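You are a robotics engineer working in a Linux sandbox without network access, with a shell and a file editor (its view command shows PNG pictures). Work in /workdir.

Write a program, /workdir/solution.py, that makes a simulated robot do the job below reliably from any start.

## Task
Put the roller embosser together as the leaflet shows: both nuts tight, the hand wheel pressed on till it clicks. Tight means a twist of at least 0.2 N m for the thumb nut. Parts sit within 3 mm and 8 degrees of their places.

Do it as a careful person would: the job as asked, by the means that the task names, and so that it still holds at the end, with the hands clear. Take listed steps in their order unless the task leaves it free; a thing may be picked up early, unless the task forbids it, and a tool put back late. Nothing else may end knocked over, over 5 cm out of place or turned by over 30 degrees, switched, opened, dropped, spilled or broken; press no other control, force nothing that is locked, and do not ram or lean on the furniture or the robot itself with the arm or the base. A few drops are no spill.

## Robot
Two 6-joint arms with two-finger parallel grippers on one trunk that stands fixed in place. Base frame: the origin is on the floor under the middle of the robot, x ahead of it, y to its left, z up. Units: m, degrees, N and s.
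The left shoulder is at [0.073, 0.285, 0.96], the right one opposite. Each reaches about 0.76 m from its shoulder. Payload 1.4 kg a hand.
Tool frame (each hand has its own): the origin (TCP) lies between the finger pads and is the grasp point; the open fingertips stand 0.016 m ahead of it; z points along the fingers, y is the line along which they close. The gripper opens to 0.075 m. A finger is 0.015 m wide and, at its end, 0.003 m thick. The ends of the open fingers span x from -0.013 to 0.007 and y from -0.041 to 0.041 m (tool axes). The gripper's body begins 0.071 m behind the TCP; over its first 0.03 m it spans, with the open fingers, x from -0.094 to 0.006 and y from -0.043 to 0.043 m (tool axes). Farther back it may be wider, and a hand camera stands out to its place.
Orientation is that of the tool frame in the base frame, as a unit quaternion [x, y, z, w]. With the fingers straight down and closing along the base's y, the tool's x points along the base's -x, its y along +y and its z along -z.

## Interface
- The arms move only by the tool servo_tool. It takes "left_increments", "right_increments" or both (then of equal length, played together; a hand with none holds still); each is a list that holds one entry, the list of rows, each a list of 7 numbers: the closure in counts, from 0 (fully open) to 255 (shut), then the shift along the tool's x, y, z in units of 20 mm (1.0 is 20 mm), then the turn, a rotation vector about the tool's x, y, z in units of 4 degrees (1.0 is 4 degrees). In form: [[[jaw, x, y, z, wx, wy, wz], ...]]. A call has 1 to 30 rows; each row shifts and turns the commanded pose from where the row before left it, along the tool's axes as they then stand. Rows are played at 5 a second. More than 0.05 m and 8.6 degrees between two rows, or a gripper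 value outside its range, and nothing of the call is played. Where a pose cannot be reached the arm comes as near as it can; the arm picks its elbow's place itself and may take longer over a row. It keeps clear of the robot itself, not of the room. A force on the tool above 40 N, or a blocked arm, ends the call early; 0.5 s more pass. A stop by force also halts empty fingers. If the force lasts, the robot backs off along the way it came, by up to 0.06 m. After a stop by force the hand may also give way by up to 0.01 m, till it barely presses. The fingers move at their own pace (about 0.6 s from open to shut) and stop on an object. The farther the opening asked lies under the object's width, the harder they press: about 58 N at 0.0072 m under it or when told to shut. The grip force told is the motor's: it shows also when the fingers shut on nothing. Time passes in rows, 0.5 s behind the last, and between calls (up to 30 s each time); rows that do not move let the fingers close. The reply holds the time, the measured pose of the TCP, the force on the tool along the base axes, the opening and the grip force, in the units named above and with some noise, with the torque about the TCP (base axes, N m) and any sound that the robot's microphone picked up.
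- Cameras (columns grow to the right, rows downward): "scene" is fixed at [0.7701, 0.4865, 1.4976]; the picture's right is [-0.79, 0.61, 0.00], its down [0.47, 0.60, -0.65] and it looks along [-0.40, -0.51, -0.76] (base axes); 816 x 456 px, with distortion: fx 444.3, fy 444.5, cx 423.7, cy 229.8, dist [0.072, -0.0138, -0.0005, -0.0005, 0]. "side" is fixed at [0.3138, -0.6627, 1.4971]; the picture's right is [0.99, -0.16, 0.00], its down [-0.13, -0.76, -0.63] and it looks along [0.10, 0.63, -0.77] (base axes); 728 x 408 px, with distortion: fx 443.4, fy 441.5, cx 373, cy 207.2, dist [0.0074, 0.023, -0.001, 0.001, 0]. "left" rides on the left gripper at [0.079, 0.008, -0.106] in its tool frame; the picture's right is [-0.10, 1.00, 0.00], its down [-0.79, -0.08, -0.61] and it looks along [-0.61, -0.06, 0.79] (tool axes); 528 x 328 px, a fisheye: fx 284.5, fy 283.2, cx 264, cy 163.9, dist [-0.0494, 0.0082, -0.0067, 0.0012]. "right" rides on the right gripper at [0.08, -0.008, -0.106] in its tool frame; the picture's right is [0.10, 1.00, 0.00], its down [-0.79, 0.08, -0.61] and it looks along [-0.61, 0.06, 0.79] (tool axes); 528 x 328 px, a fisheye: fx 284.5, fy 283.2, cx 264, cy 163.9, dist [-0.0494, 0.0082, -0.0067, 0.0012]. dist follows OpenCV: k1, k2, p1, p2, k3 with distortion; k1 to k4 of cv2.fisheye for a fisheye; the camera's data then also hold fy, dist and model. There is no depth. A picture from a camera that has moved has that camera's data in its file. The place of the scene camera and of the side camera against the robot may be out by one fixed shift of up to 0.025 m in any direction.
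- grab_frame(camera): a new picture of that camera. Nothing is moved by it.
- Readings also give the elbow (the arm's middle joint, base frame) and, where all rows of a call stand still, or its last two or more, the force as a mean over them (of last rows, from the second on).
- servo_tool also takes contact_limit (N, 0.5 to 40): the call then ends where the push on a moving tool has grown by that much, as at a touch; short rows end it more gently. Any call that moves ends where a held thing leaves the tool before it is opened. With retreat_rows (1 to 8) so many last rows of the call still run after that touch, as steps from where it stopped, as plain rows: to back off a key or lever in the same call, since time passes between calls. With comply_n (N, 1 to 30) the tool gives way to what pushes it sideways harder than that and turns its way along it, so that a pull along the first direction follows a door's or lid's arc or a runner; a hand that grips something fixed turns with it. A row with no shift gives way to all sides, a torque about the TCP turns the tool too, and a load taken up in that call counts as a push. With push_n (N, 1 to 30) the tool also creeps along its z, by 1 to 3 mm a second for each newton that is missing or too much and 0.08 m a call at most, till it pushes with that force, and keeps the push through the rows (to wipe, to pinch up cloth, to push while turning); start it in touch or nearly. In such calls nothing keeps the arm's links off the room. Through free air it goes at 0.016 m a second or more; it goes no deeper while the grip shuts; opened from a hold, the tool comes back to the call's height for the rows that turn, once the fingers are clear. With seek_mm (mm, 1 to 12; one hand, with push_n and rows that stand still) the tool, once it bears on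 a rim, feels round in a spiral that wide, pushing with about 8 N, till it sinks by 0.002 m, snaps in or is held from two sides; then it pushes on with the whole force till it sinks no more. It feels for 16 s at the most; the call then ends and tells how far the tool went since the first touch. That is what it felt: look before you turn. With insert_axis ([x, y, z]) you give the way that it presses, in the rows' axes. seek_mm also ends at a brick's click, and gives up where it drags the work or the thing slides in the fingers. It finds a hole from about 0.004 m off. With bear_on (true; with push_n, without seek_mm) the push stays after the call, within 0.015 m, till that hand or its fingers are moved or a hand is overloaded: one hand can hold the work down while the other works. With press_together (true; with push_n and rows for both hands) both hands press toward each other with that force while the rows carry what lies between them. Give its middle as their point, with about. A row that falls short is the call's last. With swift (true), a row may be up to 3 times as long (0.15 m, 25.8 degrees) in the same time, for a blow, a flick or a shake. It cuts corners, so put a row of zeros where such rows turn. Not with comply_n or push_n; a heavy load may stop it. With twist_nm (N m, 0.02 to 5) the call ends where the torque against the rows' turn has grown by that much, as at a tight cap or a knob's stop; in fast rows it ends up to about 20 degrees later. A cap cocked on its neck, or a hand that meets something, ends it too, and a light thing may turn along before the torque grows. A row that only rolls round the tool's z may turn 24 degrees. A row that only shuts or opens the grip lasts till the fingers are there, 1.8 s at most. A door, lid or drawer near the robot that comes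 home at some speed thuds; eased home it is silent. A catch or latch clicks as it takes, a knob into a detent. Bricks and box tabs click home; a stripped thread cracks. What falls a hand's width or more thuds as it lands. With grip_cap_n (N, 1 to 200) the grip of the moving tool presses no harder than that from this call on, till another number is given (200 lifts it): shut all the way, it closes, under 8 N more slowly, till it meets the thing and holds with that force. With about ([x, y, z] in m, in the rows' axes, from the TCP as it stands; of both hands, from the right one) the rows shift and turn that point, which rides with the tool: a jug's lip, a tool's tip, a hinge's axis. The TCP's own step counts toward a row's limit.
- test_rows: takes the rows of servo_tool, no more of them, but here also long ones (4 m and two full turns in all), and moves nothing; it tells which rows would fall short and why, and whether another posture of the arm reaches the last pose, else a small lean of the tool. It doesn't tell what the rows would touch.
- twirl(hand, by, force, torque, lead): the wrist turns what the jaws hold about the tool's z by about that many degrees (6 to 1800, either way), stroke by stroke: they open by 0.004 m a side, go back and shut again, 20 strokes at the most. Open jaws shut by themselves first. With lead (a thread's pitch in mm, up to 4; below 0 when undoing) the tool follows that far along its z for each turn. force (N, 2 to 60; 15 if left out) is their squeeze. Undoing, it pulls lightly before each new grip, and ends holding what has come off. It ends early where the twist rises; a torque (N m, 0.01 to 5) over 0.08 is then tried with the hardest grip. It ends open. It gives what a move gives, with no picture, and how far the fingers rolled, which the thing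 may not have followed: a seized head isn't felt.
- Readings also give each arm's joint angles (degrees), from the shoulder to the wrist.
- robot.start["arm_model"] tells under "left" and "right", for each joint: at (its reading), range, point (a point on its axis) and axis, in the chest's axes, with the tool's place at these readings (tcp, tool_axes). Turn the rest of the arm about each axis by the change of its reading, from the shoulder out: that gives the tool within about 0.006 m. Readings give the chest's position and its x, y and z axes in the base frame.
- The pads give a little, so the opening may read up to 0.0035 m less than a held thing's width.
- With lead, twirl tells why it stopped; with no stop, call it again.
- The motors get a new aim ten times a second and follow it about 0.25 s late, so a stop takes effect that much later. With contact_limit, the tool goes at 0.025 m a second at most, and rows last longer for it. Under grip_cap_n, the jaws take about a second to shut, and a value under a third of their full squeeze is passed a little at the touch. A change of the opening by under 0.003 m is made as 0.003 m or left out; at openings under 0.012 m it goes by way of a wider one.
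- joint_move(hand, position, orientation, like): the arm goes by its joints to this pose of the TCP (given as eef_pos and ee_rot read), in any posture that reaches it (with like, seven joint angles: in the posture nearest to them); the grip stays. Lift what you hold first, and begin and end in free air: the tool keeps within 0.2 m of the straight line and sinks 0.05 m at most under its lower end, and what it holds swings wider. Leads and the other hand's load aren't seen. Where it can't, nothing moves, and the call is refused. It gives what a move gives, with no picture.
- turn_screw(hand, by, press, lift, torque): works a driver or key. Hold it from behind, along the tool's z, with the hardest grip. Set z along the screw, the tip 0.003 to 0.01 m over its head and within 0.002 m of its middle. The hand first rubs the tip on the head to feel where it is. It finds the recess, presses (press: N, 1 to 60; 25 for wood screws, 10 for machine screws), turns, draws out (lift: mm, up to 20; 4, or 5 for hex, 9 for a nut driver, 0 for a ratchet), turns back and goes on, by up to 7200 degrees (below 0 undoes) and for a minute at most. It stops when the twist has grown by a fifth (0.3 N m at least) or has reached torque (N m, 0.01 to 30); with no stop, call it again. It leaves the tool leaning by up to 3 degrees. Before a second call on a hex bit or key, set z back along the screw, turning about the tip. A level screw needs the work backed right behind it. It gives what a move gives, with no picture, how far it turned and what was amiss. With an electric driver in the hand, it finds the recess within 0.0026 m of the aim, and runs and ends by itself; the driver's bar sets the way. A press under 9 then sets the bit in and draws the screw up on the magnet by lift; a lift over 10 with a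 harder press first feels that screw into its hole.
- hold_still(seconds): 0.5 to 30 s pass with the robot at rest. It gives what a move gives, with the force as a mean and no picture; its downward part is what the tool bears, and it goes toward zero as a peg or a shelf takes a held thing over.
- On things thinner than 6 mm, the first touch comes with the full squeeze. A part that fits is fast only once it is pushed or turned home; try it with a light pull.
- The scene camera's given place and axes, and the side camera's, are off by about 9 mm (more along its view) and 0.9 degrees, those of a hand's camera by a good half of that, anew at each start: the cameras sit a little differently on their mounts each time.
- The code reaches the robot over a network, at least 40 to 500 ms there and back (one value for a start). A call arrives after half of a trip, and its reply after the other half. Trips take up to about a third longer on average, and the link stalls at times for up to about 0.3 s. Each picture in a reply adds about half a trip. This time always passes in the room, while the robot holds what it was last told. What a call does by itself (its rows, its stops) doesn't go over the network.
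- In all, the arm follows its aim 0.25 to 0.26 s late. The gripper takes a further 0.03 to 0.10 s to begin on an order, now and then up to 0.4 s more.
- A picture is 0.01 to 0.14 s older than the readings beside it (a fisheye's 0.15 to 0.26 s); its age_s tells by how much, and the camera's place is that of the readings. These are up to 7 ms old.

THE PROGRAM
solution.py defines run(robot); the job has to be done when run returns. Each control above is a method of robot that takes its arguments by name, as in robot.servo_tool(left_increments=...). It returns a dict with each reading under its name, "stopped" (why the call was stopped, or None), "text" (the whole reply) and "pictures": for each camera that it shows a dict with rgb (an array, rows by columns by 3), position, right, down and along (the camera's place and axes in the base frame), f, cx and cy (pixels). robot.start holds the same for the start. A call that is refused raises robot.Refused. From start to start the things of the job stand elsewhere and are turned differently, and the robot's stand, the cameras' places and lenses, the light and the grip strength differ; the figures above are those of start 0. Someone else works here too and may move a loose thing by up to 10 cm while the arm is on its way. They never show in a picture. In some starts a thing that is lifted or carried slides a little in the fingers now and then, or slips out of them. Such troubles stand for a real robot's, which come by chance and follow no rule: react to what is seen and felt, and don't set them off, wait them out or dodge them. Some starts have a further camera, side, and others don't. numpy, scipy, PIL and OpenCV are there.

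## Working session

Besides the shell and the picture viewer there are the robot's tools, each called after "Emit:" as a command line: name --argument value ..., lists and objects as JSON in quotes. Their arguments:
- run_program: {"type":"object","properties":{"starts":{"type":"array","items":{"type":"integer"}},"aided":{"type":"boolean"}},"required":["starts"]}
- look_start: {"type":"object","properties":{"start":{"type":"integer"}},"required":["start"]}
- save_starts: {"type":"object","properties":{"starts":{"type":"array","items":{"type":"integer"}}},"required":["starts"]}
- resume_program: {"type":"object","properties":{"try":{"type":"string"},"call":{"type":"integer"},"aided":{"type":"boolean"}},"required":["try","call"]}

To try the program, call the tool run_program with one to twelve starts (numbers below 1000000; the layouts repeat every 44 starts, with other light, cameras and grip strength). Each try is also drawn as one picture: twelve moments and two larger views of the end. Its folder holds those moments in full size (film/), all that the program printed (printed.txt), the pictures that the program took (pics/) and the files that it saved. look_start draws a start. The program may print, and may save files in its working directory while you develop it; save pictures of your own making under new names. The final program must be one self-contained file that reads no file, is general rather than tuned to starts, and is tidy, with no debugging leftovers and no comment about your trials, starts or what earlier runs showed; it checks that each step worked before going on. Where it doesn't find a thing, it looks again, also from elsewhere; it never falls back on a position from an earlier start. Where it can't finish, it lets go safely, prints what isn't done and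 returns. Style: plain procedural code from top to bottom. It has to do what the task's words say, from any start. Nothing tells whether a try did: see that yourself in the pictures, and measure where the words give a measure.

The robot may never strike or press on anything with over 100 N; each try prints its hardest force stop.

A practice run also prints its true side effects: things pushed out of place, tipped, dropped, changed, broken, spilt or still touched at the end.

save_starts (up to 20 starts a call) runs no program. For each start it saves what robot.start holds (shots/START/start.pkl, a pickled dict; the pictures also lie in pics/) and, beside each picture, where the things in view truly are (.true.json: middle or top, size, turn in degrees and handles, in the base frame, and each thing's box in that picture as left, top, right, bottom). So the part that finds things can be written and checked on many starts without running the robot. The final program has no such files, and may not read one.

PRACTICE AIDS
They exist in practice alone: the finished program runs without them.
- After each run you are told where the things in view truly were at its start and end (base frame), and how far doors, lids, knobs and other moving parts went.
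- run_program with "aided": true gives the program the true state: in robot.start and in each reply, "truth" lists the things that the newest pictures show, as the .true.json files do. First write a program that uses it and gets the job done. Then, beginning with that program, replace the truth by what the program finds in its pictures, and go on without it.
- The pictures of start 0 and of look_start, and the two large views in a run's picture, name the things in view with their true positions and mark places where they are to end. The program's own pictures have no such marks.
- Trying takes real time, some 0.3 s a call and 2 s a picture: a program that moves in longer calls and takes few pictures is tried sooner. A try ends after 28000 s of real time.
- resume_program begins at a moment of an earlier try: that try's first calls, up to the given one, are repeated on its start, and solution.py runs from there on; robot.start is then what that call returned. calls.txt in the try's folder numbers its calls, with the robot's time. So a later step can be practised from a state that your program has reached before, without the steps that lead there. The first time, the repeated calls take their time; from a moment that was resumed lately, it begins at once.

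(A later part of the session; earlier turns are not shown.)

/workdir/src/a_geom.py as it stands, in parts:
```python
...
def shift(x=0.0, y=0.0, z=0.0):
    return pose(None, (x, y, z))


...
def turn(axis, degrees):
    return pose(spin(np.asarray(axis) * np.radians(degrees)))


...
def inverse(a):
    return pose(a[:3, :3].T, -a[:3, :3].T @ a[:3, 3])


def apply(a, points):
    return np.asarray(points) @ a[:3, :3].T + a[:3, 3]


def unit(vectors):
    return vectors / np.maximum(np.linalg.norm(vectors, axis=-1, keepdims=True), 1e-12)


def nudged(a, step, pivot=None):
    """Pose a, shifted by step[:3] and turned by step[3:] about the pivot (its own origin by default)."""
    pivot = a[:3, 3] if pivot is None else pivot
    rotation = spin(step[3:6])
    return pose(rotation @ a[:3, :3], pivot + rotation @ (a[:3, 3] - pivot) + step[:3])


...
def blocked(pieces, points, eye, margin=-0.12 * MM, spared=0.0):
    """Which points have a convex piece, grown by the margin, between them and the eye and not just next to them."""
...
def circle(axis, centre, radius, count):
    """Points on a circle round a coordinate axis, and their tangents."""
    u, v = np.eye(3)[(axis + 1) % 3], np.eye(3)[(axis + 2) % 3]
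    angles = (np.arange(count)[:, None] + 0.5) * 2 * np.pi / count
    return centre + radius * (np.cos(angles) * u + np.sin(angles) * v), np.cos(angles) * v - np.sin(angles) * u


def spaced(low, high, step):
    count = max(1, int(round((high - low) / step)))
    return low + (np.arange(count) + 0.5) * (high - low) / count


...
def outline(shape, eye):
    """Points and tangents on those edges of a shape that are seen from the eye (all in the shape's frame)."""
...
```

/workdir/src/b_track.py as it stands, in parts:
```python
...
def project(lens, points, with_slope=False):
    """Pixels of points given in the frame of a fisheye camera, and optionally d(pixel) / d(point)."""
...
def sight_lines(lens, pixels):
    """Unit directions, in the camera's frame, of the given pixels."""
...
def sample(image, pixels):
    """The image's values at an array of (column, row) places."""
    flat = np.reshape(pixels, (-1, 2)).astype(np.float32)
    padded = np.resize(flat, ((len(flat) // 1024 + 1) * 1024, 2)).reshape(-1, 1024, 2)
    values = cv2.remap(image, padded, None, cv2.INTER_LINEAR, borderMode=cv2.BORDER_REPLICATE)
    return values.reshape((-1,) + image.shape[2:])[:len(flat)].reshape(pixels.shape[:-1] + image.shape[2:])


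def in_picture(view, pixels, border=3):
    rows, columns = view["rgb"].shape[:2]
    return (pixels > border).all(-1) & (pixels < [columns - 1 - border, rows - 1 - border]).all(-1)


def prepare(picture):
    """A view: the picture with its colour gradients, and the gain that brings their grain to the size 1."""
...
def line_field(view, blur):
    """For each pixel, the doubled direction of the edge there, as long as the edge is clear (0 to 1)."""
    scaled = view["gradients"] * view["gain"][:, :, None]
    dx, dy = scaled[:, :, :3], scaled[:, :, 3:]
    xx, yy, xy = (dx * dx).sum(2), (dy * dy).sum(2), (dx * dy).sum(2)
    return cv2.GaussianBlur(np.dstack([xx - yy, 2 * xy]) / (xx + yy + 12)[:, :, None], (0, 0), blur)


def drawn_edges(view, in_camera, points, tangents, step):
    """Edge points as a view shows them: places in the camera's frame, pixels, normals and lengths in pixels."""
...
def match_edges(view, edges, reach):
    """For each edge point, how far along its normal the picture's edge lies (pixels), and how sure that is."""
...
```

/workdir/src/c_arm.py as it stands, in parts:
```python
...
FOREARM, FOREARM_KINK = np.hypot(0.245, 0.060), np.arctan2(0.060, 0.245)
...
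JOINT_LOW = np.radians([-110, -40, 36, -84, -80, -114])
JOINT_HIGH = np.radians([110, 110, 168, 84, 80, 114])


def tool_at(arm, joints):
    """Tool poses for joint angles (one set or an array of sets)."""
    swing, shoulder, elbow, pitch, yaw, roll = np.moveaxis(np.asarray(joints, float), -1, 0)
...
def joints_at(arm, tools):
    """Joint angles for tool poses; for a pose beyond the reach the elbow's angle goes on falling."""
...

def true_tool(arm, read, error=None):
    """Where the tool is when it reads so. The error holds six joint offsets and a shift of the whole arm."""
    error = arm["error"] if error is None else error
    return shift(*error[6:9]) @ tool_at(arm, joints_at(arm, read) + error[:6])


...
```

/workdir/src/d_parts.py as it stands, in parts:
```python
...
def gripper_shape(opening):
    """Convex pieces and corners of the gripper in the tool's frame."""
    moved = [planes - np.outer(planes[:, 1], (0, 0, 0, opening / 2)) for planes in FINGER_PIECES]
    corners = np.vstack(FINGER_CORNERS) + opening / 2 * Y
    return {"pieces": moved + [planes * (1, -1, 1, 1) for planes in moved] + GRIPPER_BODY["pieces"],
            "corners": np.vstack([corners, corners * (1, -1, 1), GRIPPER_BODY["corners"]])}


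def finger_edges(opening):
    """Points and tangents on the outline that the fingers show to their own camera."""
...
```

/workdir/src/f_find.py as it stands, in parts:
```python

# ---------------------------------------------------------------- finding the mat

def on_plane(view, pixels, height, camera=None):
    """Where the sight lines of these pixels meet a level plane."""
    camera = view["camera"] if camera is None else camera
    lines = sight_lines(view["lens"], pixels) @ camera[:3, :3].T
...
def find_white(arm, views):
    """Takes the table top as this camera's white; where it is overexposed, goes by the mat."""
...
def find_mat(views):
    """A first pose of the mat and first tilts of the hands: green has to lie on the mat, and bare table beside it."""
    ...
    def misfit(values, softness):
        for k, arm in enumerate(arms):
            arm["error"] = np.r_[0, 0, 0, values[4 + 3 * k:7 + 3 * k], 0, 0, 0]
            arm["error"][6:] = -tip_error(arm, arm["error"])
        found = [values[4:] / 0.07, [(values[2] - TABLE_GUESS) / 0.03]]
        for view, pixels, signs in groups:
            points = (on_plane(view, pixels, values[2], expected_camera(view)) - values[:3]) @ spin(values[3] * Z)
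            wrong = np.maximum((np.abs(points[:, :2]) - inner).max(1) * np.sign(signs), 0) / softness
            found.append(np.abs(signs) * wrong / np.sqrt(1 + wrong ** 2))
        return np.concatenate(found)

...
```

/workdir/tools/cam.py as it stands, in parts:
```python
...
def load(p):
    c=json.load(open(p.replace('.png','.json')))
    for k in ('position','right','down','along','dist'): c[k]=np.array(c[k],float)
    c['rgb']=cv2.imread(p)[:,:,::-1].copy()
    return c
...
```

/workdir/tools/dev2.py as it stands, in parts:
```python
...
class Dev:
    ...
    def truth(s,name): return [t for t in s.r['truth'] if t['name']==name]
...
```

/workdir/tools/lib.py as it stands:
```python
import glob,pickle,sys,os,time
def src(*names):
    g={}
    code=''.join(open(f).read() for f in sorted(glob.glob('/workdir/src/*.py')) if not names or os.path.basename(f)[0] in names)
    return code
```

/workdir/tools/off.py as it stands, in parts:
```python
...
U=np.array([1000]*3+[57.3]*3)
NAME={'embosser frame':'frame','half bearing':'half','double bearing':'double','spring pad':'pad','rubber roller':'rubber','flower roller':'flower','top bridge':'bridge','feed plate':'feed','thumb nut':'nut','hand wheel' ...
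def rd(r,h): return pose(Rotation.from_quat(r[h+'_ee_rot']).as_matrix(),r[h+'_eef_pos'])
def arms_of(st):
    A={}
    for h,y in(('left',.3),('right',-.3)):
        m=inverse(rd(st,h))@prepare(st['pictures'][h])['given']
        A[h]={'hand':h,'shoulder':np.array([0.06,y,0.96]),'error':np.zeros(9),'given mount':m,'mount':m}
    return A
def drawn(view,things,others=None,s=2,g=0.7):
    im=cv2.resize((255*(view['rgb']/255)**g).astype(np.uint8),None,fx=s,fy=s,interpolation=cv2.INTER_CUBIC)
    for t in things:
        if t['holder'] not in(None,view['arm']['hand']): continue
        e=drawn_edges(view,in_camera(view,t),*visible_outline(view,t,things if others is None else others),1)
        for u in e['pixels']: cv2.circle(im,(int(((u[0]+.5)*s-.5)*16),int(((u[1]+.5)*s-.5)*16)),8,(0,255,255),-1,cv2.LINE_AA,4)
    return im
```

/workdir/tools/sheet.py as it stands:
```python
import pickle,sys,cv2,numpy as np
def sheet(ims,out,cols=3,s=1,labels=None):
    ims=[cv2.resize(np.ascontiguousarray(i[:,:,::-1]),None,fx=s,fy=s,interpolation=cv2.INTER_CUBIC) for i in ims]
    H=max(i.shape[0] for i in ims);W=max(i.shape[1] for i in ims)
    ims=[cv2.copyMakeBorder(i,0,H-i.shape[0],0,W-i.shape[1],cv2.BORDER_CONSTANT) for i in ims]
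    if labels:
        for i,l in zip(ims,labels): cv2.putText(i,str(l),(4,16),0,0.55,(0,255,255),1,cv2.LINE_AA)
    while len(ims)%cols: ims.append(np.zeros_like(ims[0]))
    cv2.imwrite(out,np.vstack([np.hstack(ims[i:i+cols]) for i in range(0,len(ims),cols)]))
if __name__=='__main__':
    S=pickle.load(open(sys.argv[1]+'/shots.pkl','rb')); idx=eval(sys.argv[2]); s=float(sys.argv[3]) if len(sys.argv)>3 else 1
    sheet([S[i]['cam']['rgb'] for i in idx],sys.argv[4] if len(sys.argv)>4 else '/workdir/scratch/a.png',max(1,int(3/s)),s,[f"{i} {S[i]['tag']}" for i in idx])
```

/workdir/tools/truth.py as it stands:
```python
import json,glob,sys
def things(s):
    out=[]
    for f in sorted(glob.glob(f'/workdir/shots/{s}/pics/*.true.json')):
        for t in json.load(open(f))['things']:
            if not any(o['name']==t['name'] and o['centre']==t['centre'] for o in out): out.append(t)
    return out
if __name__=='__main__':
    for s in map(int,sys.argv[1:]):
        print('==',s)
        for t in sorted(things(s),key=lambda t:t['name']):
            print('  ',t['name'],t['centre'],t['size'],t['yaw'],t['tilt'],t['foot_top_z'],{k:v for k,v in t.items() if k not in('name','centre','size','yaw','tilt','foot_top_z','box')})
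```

View /workdir/scratch/a.png

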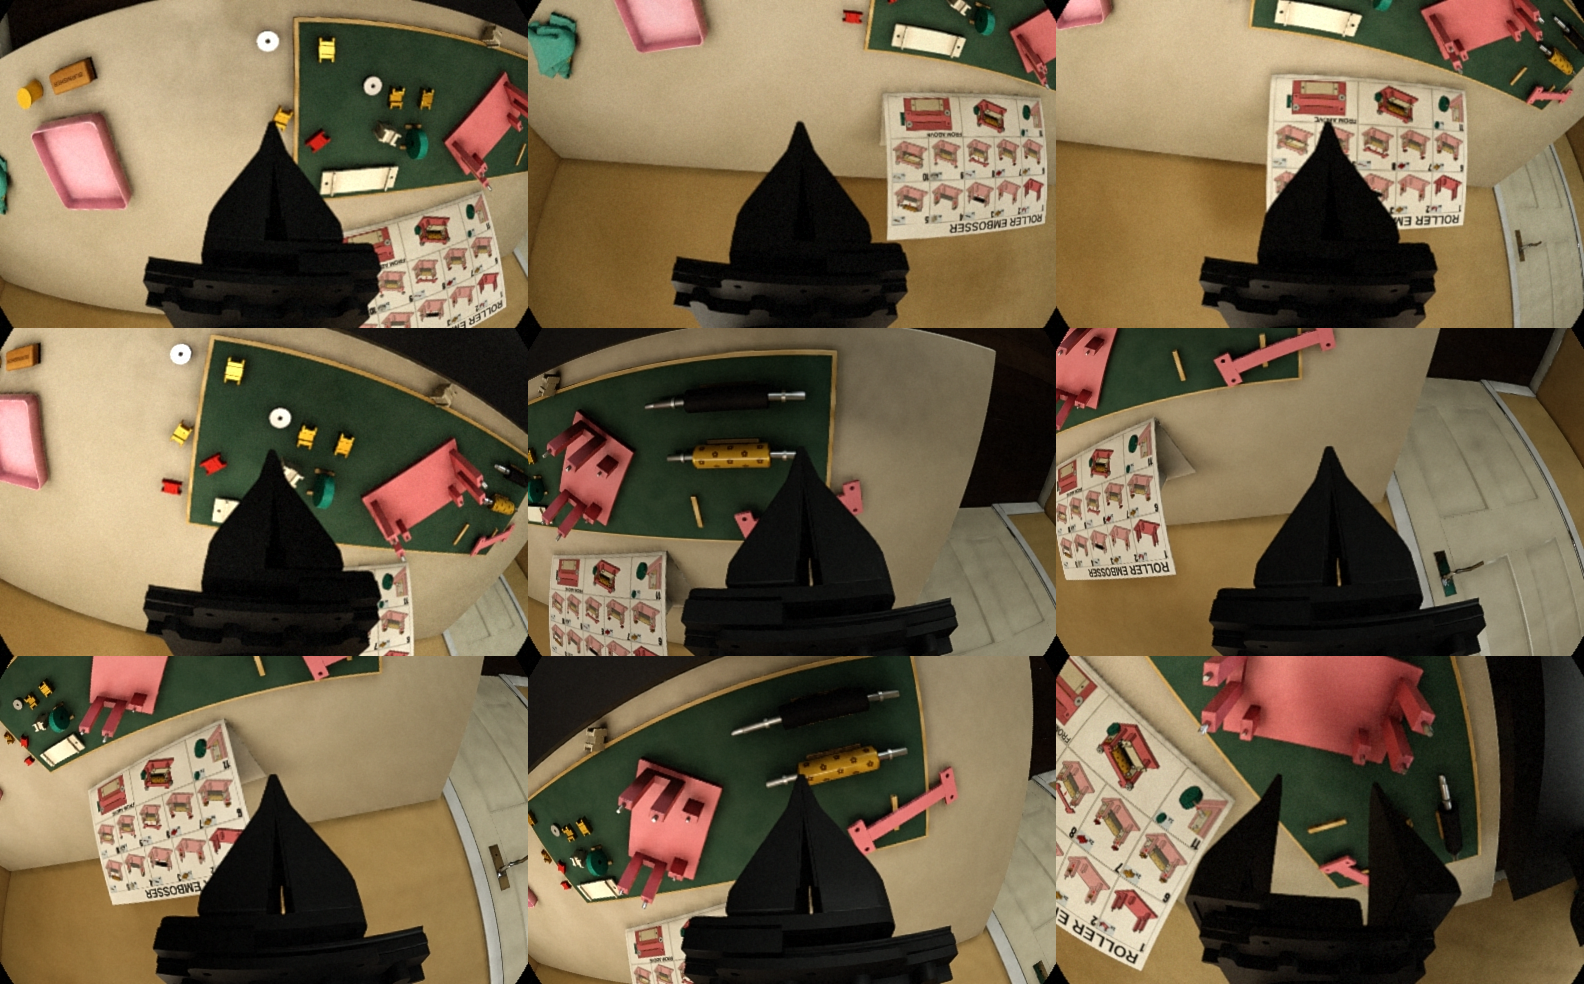

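```bash
cd /workdir; python3 - <<'E'
import re
s=open('src/c_arm.py').read()
i=s.index('def true_tool')
s=s[:i]+'''def joint_errors(error, joints):
    """What the readings of the joints miss: a fixed offset each, and sag under the arm's weight."""
    upper, fore, link = np.moveaxis(np.sin(np.cumsum(joints[..., 1:4], -1) - [0, FOREARM_KINK, 0]), -1, 0)
    sag = np.stack([upper + 0.6 * fore + 0.4 * link - 0.9, fore + 0.6 * link - 0.9, link - 0.3], -1) * error[6:9]
    return error[:6] + sag @ np.eye(6)[1:4]


def base_error(arm, error):
    return nudged(np.eye(4), np.r_[error[9:14], 0], arm["shoulder"])


def true_tool(arm, read, error=None):
    """Where the tool is when it reads so."""
    error = arm["error"] if error is None else error
    joints = joints_at(arm, read)
    return base_error(arm, error) @ tool_at(arm, joints + joint_errors(error, joints))


def read_joints(arm, tools):
    """The joint readings at which the tool truly has these poses."""
    joints = joints_at(arm, inverse(base_error(arm, arm["error"])) @ tools)
    return joints - joint_errors(arm["error"], joints - arm["error"][:6])


def joint_room(arm, tools):
    """How far (degrees) the joint nearest to its end is from it, both as read and in truth."""
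    both = np.stack([read_joints(arm, tools), joints_at(arm, tools)])
    return np.degrees(np.minimum(both - JOINT_LOW, JOINT_HIGH - both).min((0, -1)))


def tip_error(arm, error):
    read = tool_at(arm, np.radians([-120 * arm["shoulder"][1] / 3, 25, 90, 60, 0, 0]))
    return (true_tool(arm, read, error) - read)[:3, 3]


def first_error_weights(arm):
    """The errors are small, and they nearly cancel at the fingertips in the middle of the work space."""
    slopes = np.transpose([tip_error(arm, step) for step in np.eye(14) * 1e-4]) * 1e4
    return np.diag(ERROR_SPREAD ** -2.0) + slopes.T @ slopes / (4 * MM) ** 2
'''
s=s.replace('''JOINT_HIGH = np.radians([110, 110, 168, 84, 80, 114])
''','''JOINT_HIGH = np.radians([110, 110, 168, 84, 80, 114])
# An arm's error: offsets of the six joints, sag of shoulder, elbow and wrist, shift and tilt of its base.
USUAL_ERROR = np.r_[np.zeros(6), np.radians([0.5, 0, 1.2]), np.zeros(3), np.radians([0, -0.8])]
ERROR_SPREAD = np.r_[np.radians([0.6, 0.7, 0.8, 3.5, 2, 3, 0.5, 1.2, 0.8]), 0.03, 0.01, 0.01, np.radians([0.3, 0.5])]
''')
open('src/c_arm.py','w').write(s)
E
cat > src/e_fit.py <<'E'


# ---------------------------------------------------------------- fitting shapes to the views

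def spread_of(metres, degrees, axes=np.eye(3)):
    """The covariance of a pose that is known so well along and about the given axes."""
    both = np.kron(np.eye(2), axes)
    return both @ np.diag(np.r_[np.ones(3) * metres, np.radians(np.ones(3) * degrees)] ** 2) @ both.T


def make_thing(kind, where, spread=None):
    return {"kind": kind, "shape": SHAPES[kind], "pose": where, "spread": spread, "seat": None}


def make_view(arm, picture, opening):
    view = prepare(picture)
    view.update(arm=arm, opening=opening, read=view["given"] @ inverse(arm["given mount"]))
    view["camera"] = expected_camera(view)
    return view


def expected_camera(view, step=np.zeros(14)):
    arm = view["arm"]
    return true_tool(arm, view["read"], arm["error"] + step) @ arm["mount"]


def hidden(view, points, others):
    """Which points the gripper or one of the other things covers."""
    mount, eye = view["arm"]["mount"], view["camera"][:3, 3]
    in_tool = apply(mount @ inverse(view["camera"]), points)
    covered = blocked(gripper_shape(view["opening"])["pieces"][:7], in_tool, mount[:3, 3], 0.7 * MM, 1.2 * MM)
    lines = unit(points - eye)
    for other in others:
        near = (np.linalg.norm(np.cross(lines, other["pose"][:3, 3] - eye), axis=1) < other["shape"]["radius"] + MM) & ~covered
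        if near.any() and other["kind"] != "mat":
            back = inverse(other["pose"])
            covered[near] = blocked(other["shape"]["pieces"], apply(back, points[near]), apply(back, eye), 0.4 * MM, 1.5 * MM)
    return covered


def visible_outline(view, thing, others):
    """The points and tangents, in the thing's frame, of the edges that the view can show."""
    where = inverse(view["camera"]) @ thing["pose"]
    points, tangents = outline(thing["shape"], inverse(where)[:3, 3])
    keep = in_picture(view, project(view["lens"], apply(where, points)), -20)
    keep[keep] = ~hidden(view, apply(thing["pose"], points[keep]), [other for other in others if other is not thing])
    return points[keep], tangents[keep]


def edges_of(view, thing, points, tangents):
    return drawn_edges(view, inverse(view["camera"]) @ thing["pose"], points, tangents, thing["shape"]["step"])


def edge_terms(view, edges, reach):
    """How far each edge point has to move, its weight, and how well the picture already bears it out."""
    offsets, sure = match_edges(view, edges, reach)
    weights = 0.5 * sure * edges["length"] / (1 + (offsets / (0.3 * reach)) ** 2) ** 2
    return offsets, weights, sure * np.exp(-0.5 * (offsets / 0.8) ** 2)


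def adjust(views, things, reaches, others=(), cameras=None, learn=()):
    """Moves the things, the cameras (if their spread is given) and the errors of the arms in learn till the edges fit.

    Each thing gets the spread of the fit, the length of its edges in view (pixels) and the share of them that is borne out."""
    first_camera, first_arm = 6 * len(things), 6 * (len(things) + len(views))
    priors = [(thing.get("expected", thing["pose"]), np.linalg.inv(thing["spread"])) for thing in things]
    errors, outlines = [arm["error"] for arm in learn], {}
    for turn_number, reach in enumerate(reaches):
        size = first_arm + 14 * len(learn)
        matrix, pull = np.eye(size) * 1e-6, np.zeros(size)

        def add(columns, slopes, weights, wanted):
            weighted = slopes.T * weights if weights.ndim == 1 else slopes.T @ weights
            matrix[np.ix_(columns, columns)] += weighted @ slopes
            pull[columns] += weighted @ wanted

        for j, thing in enumerate(things):
            own = np.arange(6 * j, 6 * j + 6)
            add(own, np.eye(6), priors[j][1], gap(thing["pose"], priors[j][0]))
            lengths, borne = 1e-9, 0.0
            for i, view in enumerate(views):
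                if turn_number % 3 == 0:
                    outlines[i, j] = visible_outline(view, thing, others)
                edges = edges_of(view, thing, *outlines[i, j])
                if len(edges["points"]) > 5:
                    offsets, weights, agrees = edge_terms(view, edges, reach)
                    lengths, borne = lengths + edges["length"].sum(), borne + agrees @ edges["length"]
                    eye = view["camera"]
                    slopes, points = edges["slope"] @ eye[:3, :3].T, apply(eye, edges["points"])
                    slopes = np.c_[slopes, np.cross(points - thing["pose"][:3, 3], slopes), -slopes, -np.cross(points - eye[:3, 3], slopes)]
                    columns = own if cameras is None else np.r_[own, first_camera + 6 * i + np.arange(6)]
                    add(columns, slopes[:, :len(columns)], weights, offsets)
            thing["seen"], thing["support"] = lengths, borne / lengths
        for i, view in enumerate(() if cameras is None else views):
            expected, columns, slopes = expected_camera(view), first_camera + 6 * i + np.arange(6), np.eye(6)
            for k, arm in enumerate(learn):
                if arm is view["arm"]:
                    columns = np.r_[columns, first_arm + 14 * k + np.arange(14)]
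                    slopes = np.c_[slopes, np.transpose([gap(expected, expected_camera(view, step)) for step in np.eye(14) * 1e-4]) * -1e4]
            add(columns, slopes, np.linalg.inv(cameras), gap(view["camera"], expected))
        for k, arm in enumerate(learn):
            add(first_arm + 14 * k + np.arange(14), np.eye(14), arm["error weights"], errors[k] - arm["error"])
        spreads = np.linalg.inv(matrix)
        step = spreads @ pull
        for j, thing in enumerate(things):
            thing["pose"] = nudged(thing["pose"], step[6 * j:6 * j + 6])
            thing["fit spread"] = spreads[6 * j:6 * j + 6, 6 * j:6 * j + 6]
        for i, view in enumerate(views):
            view["camera"] = nudged(view["camera"], step[first_camera + 6 * i:][:6])
        for k, arm in enumerate(learn):
            own = slice(first_arm + 14 * k, first_arm + 14 * k + 14)
            arm["error"], arm["fit weights"] = arm["error"] + step[own], np.linalg.inv(spreads[own, own])


def agreement(field, pixels, normals):
    """How well a line field bears out edges at these pixels (-1 to 1)."""
    found = sample(field, pixels)
    return found[..., 0] * (normals[..., 0] ** 2 - normals[..., 1] ** 2) + found[..., 1] * 2 * normals[..., 0] * normals[..., 1]


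def find_mount(arm, views):
    """Finds where the camera sits on its hand from the fingers' outline. Returns the share of it that fits."""
    def edges_in(view, mount):
        return drawn_edges(view, inverse(mount), *finger_edges(view["opening"]), 0.8 * MM)

    mount = arm["given mount"]
    moves = np.stack(np.meshgrid(*[np.arange(-14, 14.1, 1.5) * MM] * 3), -1).reshape(-1, 3)
    scores = -np.linalg.norm(moves, axis=1)
    for view in views:
        edges = {key: values[::4] for key, values in edges_in(view, mount).items()}
        pixels = project(view["lens"], (edges["points"] - (moves @ mount[:3, :3])[:, None]).reshape(-1, 3))
        scores = scores + agreement(line_field(view, 1.5), pixels.reshape(len(moves), -1, 2), edges["normals"]).mean(1)
    mount = shift(*moves[np.argmax(scores)]) @ mount
    for reach in (5, 4, 3, 3, 2, 2):
        matrix = np.linalg.inv(spread_of(6 * MM, 0.4))
        pull, support = matrix @ gap(mount, arm["given mount"]), []
        for view in views:
            edges = edges_in(view, mount)
            offsets, weights, agrees = edge_terms(view, edges, reach)
            slopes = -np.c_[edges["slope"] @ mount[:3, :3].T, np.cross(edges["points"], edges["slope"]) @ mount[:3, :3].T]
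            matrix, pull = matrix + slopes.T * weights @ slopes / len(views), pull + slopes.T @ (weights * offsets) / len(views)
            support.append(agrees.mean())
        mount = nudged(mount, np.linalg.solve(matrix, pull))
    arm["mount"] = mount
    return max(support)


def search_step(groups, spread, count=700):
    """The small step that best brings edges onto line fields. Groups hold a field, edges and their slopes per step."""
    rng, root = np.random.default_rng(0), np.linalg.cholesky(spread)
    tries = np.vstack([np.zeros(6), rng.normal(size=(2 * count, 6))])
    for shrink in (0.5, 0.3, 0.18, 0.1, 0):
        scores = -0.004 * (tries ** 2).sum(1)
        for field, edges, slopes in groups:
            moved = edges["pixels"] + (tries @ (slopes @ root).T)[:, :, None] * edges["normals"]
            scores += agreement(field, moved, edges["normals"]).mean(1) / len(groups)
        best = tries[np.argsort(-scores)[:15]]
        tries = np.vstack([best, best[rng.integers(15, size=count // 2)] + shrink * rng.normal(size=(count // 2, 6))])
    return root @ best[0]


def thinned(edges, count):
    """So many of the edge points, evenly spread along the edges."""
    total = np.cumsum(edges["length"])
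    chosen = np.searchsorted(total, spaced(0, total[-1], total[-1] / count))
    return {key: values[chosen] for key, values in edges.items()}


def search_camera(view, things, others, spread):
    """Roughly aligns a view's camera with things whose places are known. The spread is that of the tool."""
    tool = view["camera"] @ inverse(view["arm"]["mount"])
    parts = [edges_of(view, thing, *visible_outline(view, thing, others)) for thing in things]
    edges = {key: np.concatenate([part[key] for part in parts]) for key in parts[0]}
    if edges["length"].sum() > 100:
        edges = thinned(edges, 160)
        slopes = edges["slope"] @ view["camera"][:3, :3].T
        slopes = -np.c_[slopes, np.cross(apply(view["camera"], edges["points"]) - tool[:3, 3], slopes)]
        view["camera"] = nudged(view["camera"], search_step([(line_field(view, 2.0), edges, slopes)], spread), tool[:3, 3])


def search_thing(views, thing, others):
    """Roughly aligns a thing with the views, within its spread."""
    groups = []
    for view in views:
        edges = edges_of(view, thing, *visible_outline(view, thing, others))
        if edges["length"].sum() > 40:
            edges = thinned(edges, 100)
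            slopes = edges["slope"] @ view["camera"][:3, :3].T
            slopes = np.c_[slopes, np.cross(apply(view["camera"], edges["points"]) - thing["pose"][:3, 3], slopes)]
            groups.append((line_field(view, 2.0), edges, slopes))
    if groups:
        thing["pose"] = nudged(thing["pose"], search_step(groups, thing["spread"]))
E
python3 - <<'E'
s=open('/workdir/src/f_find.py').read()
s=s.replace('''# ---------------------------------------------------------------- finding the mat
''','''# ---------------------------------------------------------------- finding the mat

TABLE_GUESS = 0.75

''')
s=s.replace('''            arm["error"] = np.r_[0, 0, 0, values[4 + 3 * k:7 + 3 * k], 0, 0, 0]
            arm["error"][6:] = -tip_error(arm, arm["error"])
        found = [values[4:] / 0.07, [(values[2] - TABLE_GUESS) / 0.03]]''','''            arm["error"] = USUAL_ERROR + np.r_[0, 0, 0, values[4 + 3 * k:7 + 3 * k], np.zeros(8)]
            arm["error"][9:12] = -tip_error(arm, arm["error"])
        found = [values[4:] / 0.05, [(values[2] - TABLE_GUESS) / 0.03]]''')
open('/workdir/src/f_find.py','w').write(s)
s=open('/workdir/src/b_track.py').read()
s=s.replace('''    scaled = view["gradients"] * view["gain"][:, :, None]
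    dx, dy = scaled[:, :, :3], scaled[:, :, 3:]
    xx, yy, xy = (dx * dx).sum(2), (dy * dy).sum(2), (dx * dy).sum(2)
    return cv2.GaussianBlur(np.dstack([xx - yy, 2 * xy]) / (xx + yy + 12)[:, :, None], (0, 0), blur)
''','''    if "lines" not in view:
        scaled = view["gradients"] * view["gain"][:, :, None]
        dx, dy = scaled[:, :, :3], scaled[:, :, 3:]
        xx, yy, xy = (dx * dx).sum(2), (dy * dy).sum(2), (dx * dy).sum(2)
        view["lines"] = np.dstack([xx - yy, 2 * xy]) / (xx + yy + 12)[:, :, None]
    return cv2.GaussianBlur(view["lines"], (0, 0), blur)
''')
open('/workdir/src/b_track.py','w').write(s)
s=open('/workdir/tools/off.py').read()
s=s.replace("""'error':np.zeros(9),'given mount':m,'mount':m}""","""'error':USUAL_ERROR.copy(),'given mount':m,'mount':m}
        A[h]['error weights']=first_error_weights(A[h]);A[h]['error'][9:12]-=tip_error(A[h],A[h]['error'])""")
s=s.replace("""        if t['holder'] not in(None,view['arm']['hand']): continue
        e=drawn_edges(view,in_camera(view,t),*visible_outline(view,t,things if others is None else others),1)""","""        e=edges_of(view,t,*visible_outline(view,t,things if others is None else others))""")
open('/workdir/tools/off.py','w').write(s)
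E
cat > scratch/t4.py <<'E'
import sys; sys.path[:0]=['/workdir/tools']
from off import *
for s in map(int,sys.argv[1:]):
    st=pickle.load(open(f'/workdir/shots/{s}/start.pkl','rb'));S=pickle.load(open(f'/workdir/runs/008_start{s}/shots.pkl','rb'))
    D,A0,mat0,fr0=pickle.load(open(f'/workdir/scratch/cal{s}.pkl','rb'))
    A=arms_of(st);t0=time.time()
    V=[make_view(A[h],st['pictures'][h],st[h+'_grip_width']) for h in A]
    V+=[make_view(A[x['hand']],x['cam'],x['r'][x['hand']+'_grip_width']) for x in S]
    W=[V[i] for i in(0,1,2,4,5,7,14,16,17,19)]
    for h in A:
        mine=[v for v in W if v['arm'] is A[h]]
        q=find_mount(A[h],[v for v in mine if v['opening']>0.01]);find_white(A[h],mine[:4])
    t1=time.time();mat=find_mat(W);t2=time.time()
    for a in A.values():
        a['start']=a['error']
    for v in W: search_camera(v,[mat],[],spread_of(.004,1.5))
    for a in A.values():
        a['error']=USUAL_ERROR.copy();a['error'][9:12]-=tip_error(a,a['error'])
    adjust(W,[mat],[4,6,5,4,3,3,2,2],[],spread_of(.001,.25),list(A.values()))
    print(s,'t',round(t1-t0,1),round(t2-t1,1),round(time.time()-t2,1),'mat',gap(mat0['pose'],mat['pose'])*U,mat['support'])
    C=mat['pose']@inverse(mat0['pose'])
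    for h in A:
        R=np.array([gap(true_tool(A[h],d['read'])@A[h]['mount']@inverse(A0[h]['mount']),C@d['T'])*U for d in D if d['h']==h and d['sup'][0]>.8][-6:])
        print('  ',h,R.mean(0),R.std(0),gap(A0[h]['mount'],A[h]['mount'])*U)
E
python3 scratch/t4.py 10 14 16 20 26 28
```

```text
10 t 0.7 2.7 0.6 mat [-3.25 -6.67 -1.96 -0.    0.   -1.02] 0.855519806635719
   left [-2.35 -0.88 -1.74 -0.    0.22 -0.02] [0.38 0.68 0.31 0.16 0.42 0.12] [-0.02 -0.44 -0.19 -0.09  0.04 -0.12]
   right [-8.99 -2.17 -0.72 -0.1  -1.02 -0.32] [1.04 0.87 0.62 0.09 0.1  0.13] [-0.08  0.03 -0.14  0.    0.06  0.01]
14 t 0.7 3.5 0.5 mat [-1.56  1.56 -2.81  0.   -0.   -0.2 ] 0.856619589193698
   left [-1.43  1.09 -0.91  0.05  0.28 -0.11] [0.7  0.7  0.59 0.44 0.33 0.15] [ 0.06 -0.2  -0.02 -0.1  -0.02 -0.  ]
   right [-0.01 -1.2  -3.39 -0.25 -0.03  0.07] [0.94 1.6  1.59 0.19 0.11 0.14] [-0.2  -0.18 -0.02 -0.05  0.11 -0.05]
16 t 0.7 3.3 0.5 mat [-0.12 -0.98 -3.7  -0.   -0.    0.42] 0.9222934399858759
   left [-0.87 -0.08 -0.49  0.04  0.13  0.09] [0.53 0.69 0.32 0.11 0.24 0.07] [-0.07  0.36 -0.13  0.05  0.04  0.14]
   right [ 0.4  -0.82 -1.13  0.05  0.16  0.09] [1.17 1.06 0.65 0.24 0.34 0.07] [-0.03 -1.05  0.23 -0.2  -0.04 -0.3 ]
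20 t 0.7 2.5 0.5 mat [ 0.45 -1.15 -2.96 -0.   -0.   -0.12] 0.92457998219967
   left [-0.26  0.57 -0.53  0.06 -0.11  0.03] [0.74 0.51 0.48 0.08 0.12 0.11] [-0.18  0.09 -0.18  0.03  0.1   0.01]
   right [-0.55 -0.21 -0.75 -0.16  0.09  0.02] [0.85 0.9  0.62 0.11 0.12 0.07] [-0.02 -0.02  0.19 -0.03 -0.    0.02]
26 t 0.7 3.1 0.5 mat [-0.4  -3.23 -2.03 -0.   -0.    0.02] 0.9105969436359972
   left [-1.13  0.63 -0.63  0.04  0.14 -0.04] [0.77 1.14 0.38 0.12 0.23 0.11] [ 0.01  0.06  0.09 -0.01 -0.01  0.05]
   right [-1.35 -1.5  -0.92 -0.02  0.08  0.06] [1.17 1.29 0.76 0.09 0.22 0.15] [-0.16  0.05 -0.01 -0.03  0.1   0.05]
28 t 0.6 3.4 0.7 mat [-4.97 -2.17 -3.56 -0.   -0.   -0.78] 0.7288006040074969
   left [-0.28  1.2  -1.18 -0.37  0.01 -0.33] [2.94 1.48 0.64 0.27 0.25 0.11] [ 0.    0.13 -0.36  0.01  0.05  0.05]
   right [-7.72  0.35 -2.55 -0.28 -0.53 -0.13] [0.88 1.06 0.66 0.39 0.2  0.13] [-0.13  0.34 -0.31  0.    0.14  0.13]
```

```bash
cd /workdir; python3 - <<'E'
import sys; sys.path[:0]=['/workdir/tools']
from off import *
ims=[]
col={'frame':(255,120,140),'half':(230,190,0),'double':(255,255,230),'pad':(255,0,0),'rubber':(0,0,0),'flower':(200,150,0),'bridge':(255,120,200),'feed':(220,220,200),'nut':(200,200,255),'wheel':(0,220,220)}
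for s in range(44):
    T=truth_of(s);im=np.full((190,260,3),150,np.uint8)
    P=lambda p:np.c_[130-np.asarray(p)[...,1].reshape(-1)*230,190-np.asarray(p)[...,0].reshape(-1)*230].round().astype(np.int32)
    w=[t for t in T if t['name']=='hand wheel']
    def rect(c,yaw,sx,sy): return apply(shift(*c)@turn(Z,yaw),np.array([[1,1,0],[1,-1,0],[-1,-1,0],[-1,1,0]])*[sx/2,sy/2,0])
    if w:
        M=shift(*w[0]['centre'])@turn(Z,w[0]['yaw']+180)@shift(-.026,.19,-.024);cv2.fillPoly(im,[P(rect(M[:3,3],w[0]['yaw'],.3,.76))],(40,90,60))
    for t in T:
        k=NAME.get(t['name']);sz=t['size']
        if k in('rubber','flower','wheel'): sz=(sz[0],sz[2])
        cv2.fillPoly(im,[P(rect(t['centre'],t['yaw'],*sz[:2]))],col.get(k,(0,0,255)))
        if k=='frame': cv2.line(im,*map(tuple,P(apply(shift(*t['centre'])@turn(Z,t['yaw']),[[0,0,0],[.09,0,0]])).tolist()),(0,0,0),1)
    for y in(.3,-.3): cv2.circle(im,tuple(P([0.06,y,0])[0].tolist()),int(.43*230),(90,90,200),1)
    cv2.putText(im,str(s),(3,14),0,.5,(0,0,0));ims.append(im)
sheet(ims,'/workdir/scratch/a.png',7)
E
```

```text
(no output)
```

View /workdir/scratch/a.png

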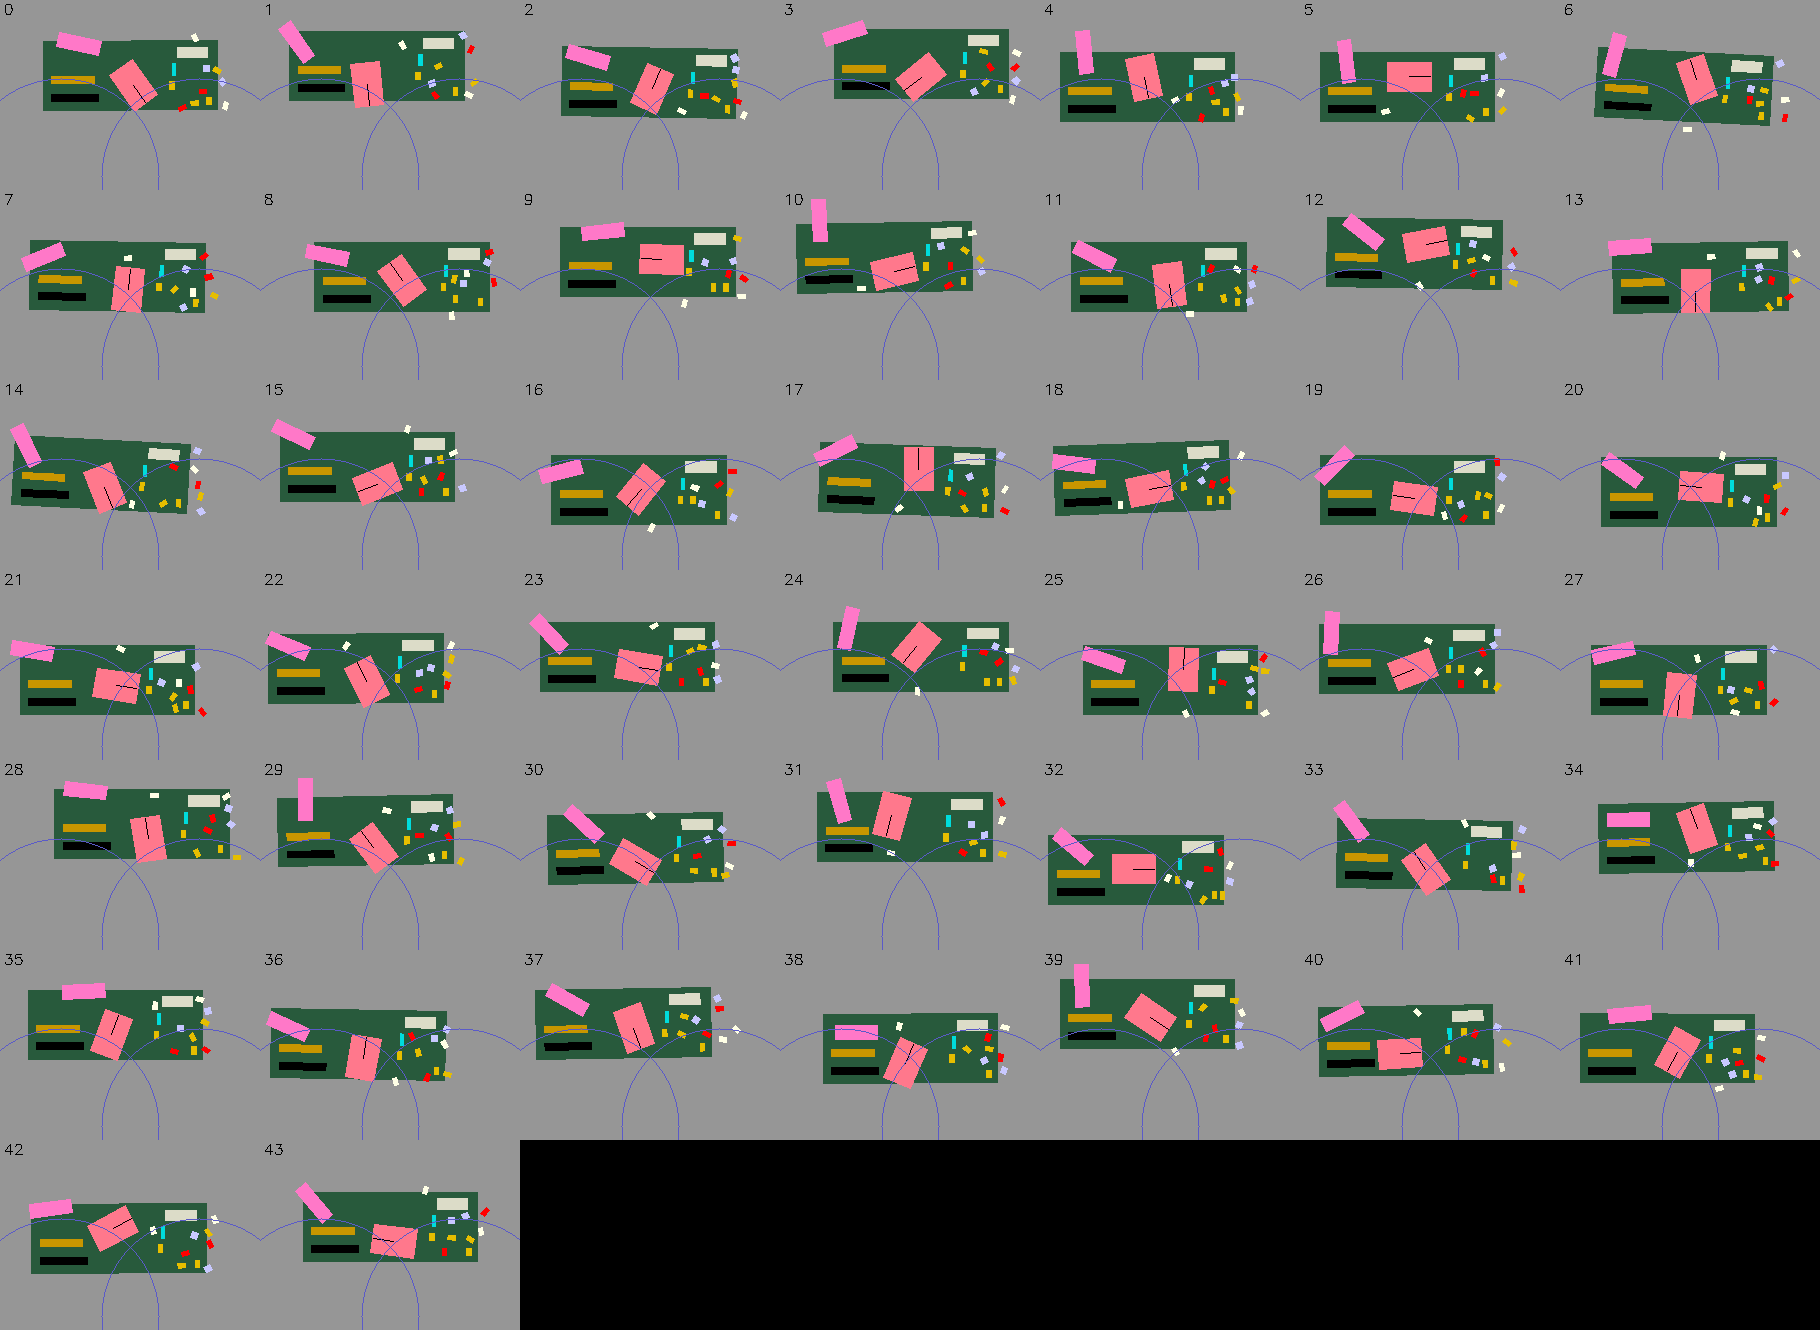

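```bash
cd /workdir; cat > scratch/t5.py <<'E'
import sys; sys.path[:0]=['/workdir/tools']
from off import *
ims=[]
for s in map(int,sys.argv[1:]):
    st=pickle.load(open(f'/workdir/shots/{s}/start.pkl','rb'));S=pickle.load(open(f'/workdir/runs/008_start{s}/shots.pkl','rb'))
    D,A,mat,fr=pickle.load(open(f'/workdir/scratch/cal{s}.pkl','rb'))
    pics=[(st['pictures'][h],.075) for h in A]+[(x['cam'],x['r'][x['hand']+'_grip_width']) for x in S]
    k=1.6
    xs,ys=np.meshgrid(np.arange(270,-170,-1/k),np.arange(420,-420,-1/k),indexing='ij')
    P=apply(mat['pose'],np.c_[xs.ravel(),ys.ravel(),np.full(xs.size,5)]*MM)
    best=np.full(len(P),-1.);out=np.zeros((len(P),3),np.uint8)
    for d,(p,o) in zip(D,pics):
        if d['sup'][0]<.8: continue
        v=prepare(p);a=A[d['h']];C=d['T']@a['mount'];Q=apply(inverse(C),P);u=project(v['lens'],Q)
        H,W=v['rgb'].shape[:2];g=np.stack(np.meshgrid(np.arange(0,W,2),np.arange(0,H,2)),-1).reshape(-1,2)
        m=blocked(gripper_shape(o)['pieces'][:7],apply(a['mount'],sight_lines(v['lens'],g)*.4),a['mount'][:3,3],2*MM).reshape(H//2,W//2).astype(np.float32)
        r=np.linalg.norm(Q,axis=1);sc=((C[2,3]-P[:,2])/r)**3/r*in_picture(v,u)*(sample(m,u/2)<.1)
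        b=sc>best;best[b]=sc[b];out[b]=sample(v['rgb'],u[b])
    im=(255*(out.reshape(xs.shape+(3,))/255)**.7).astype(np.uint8)
    for x in range(-150,251,50): cv2.putText(im,str(x),(0,int((270-x)*k)+4),0,.4,(0,0,255));im[int((270-x)*k),::4]=(0,255,255)
    for y in range(-400,401,50): cv2.putText(im,str(y),(int((420-y)*k)-10,12),0,.4,(0,0,255));im[::4,int((420-y)*k)]=(0,255,255)
    ims.append(im)
sheet(ims,'/workdir/scratch/a.png',1)
E
python3 scratch/t5.py 16 26
```

```text
(no output)
```

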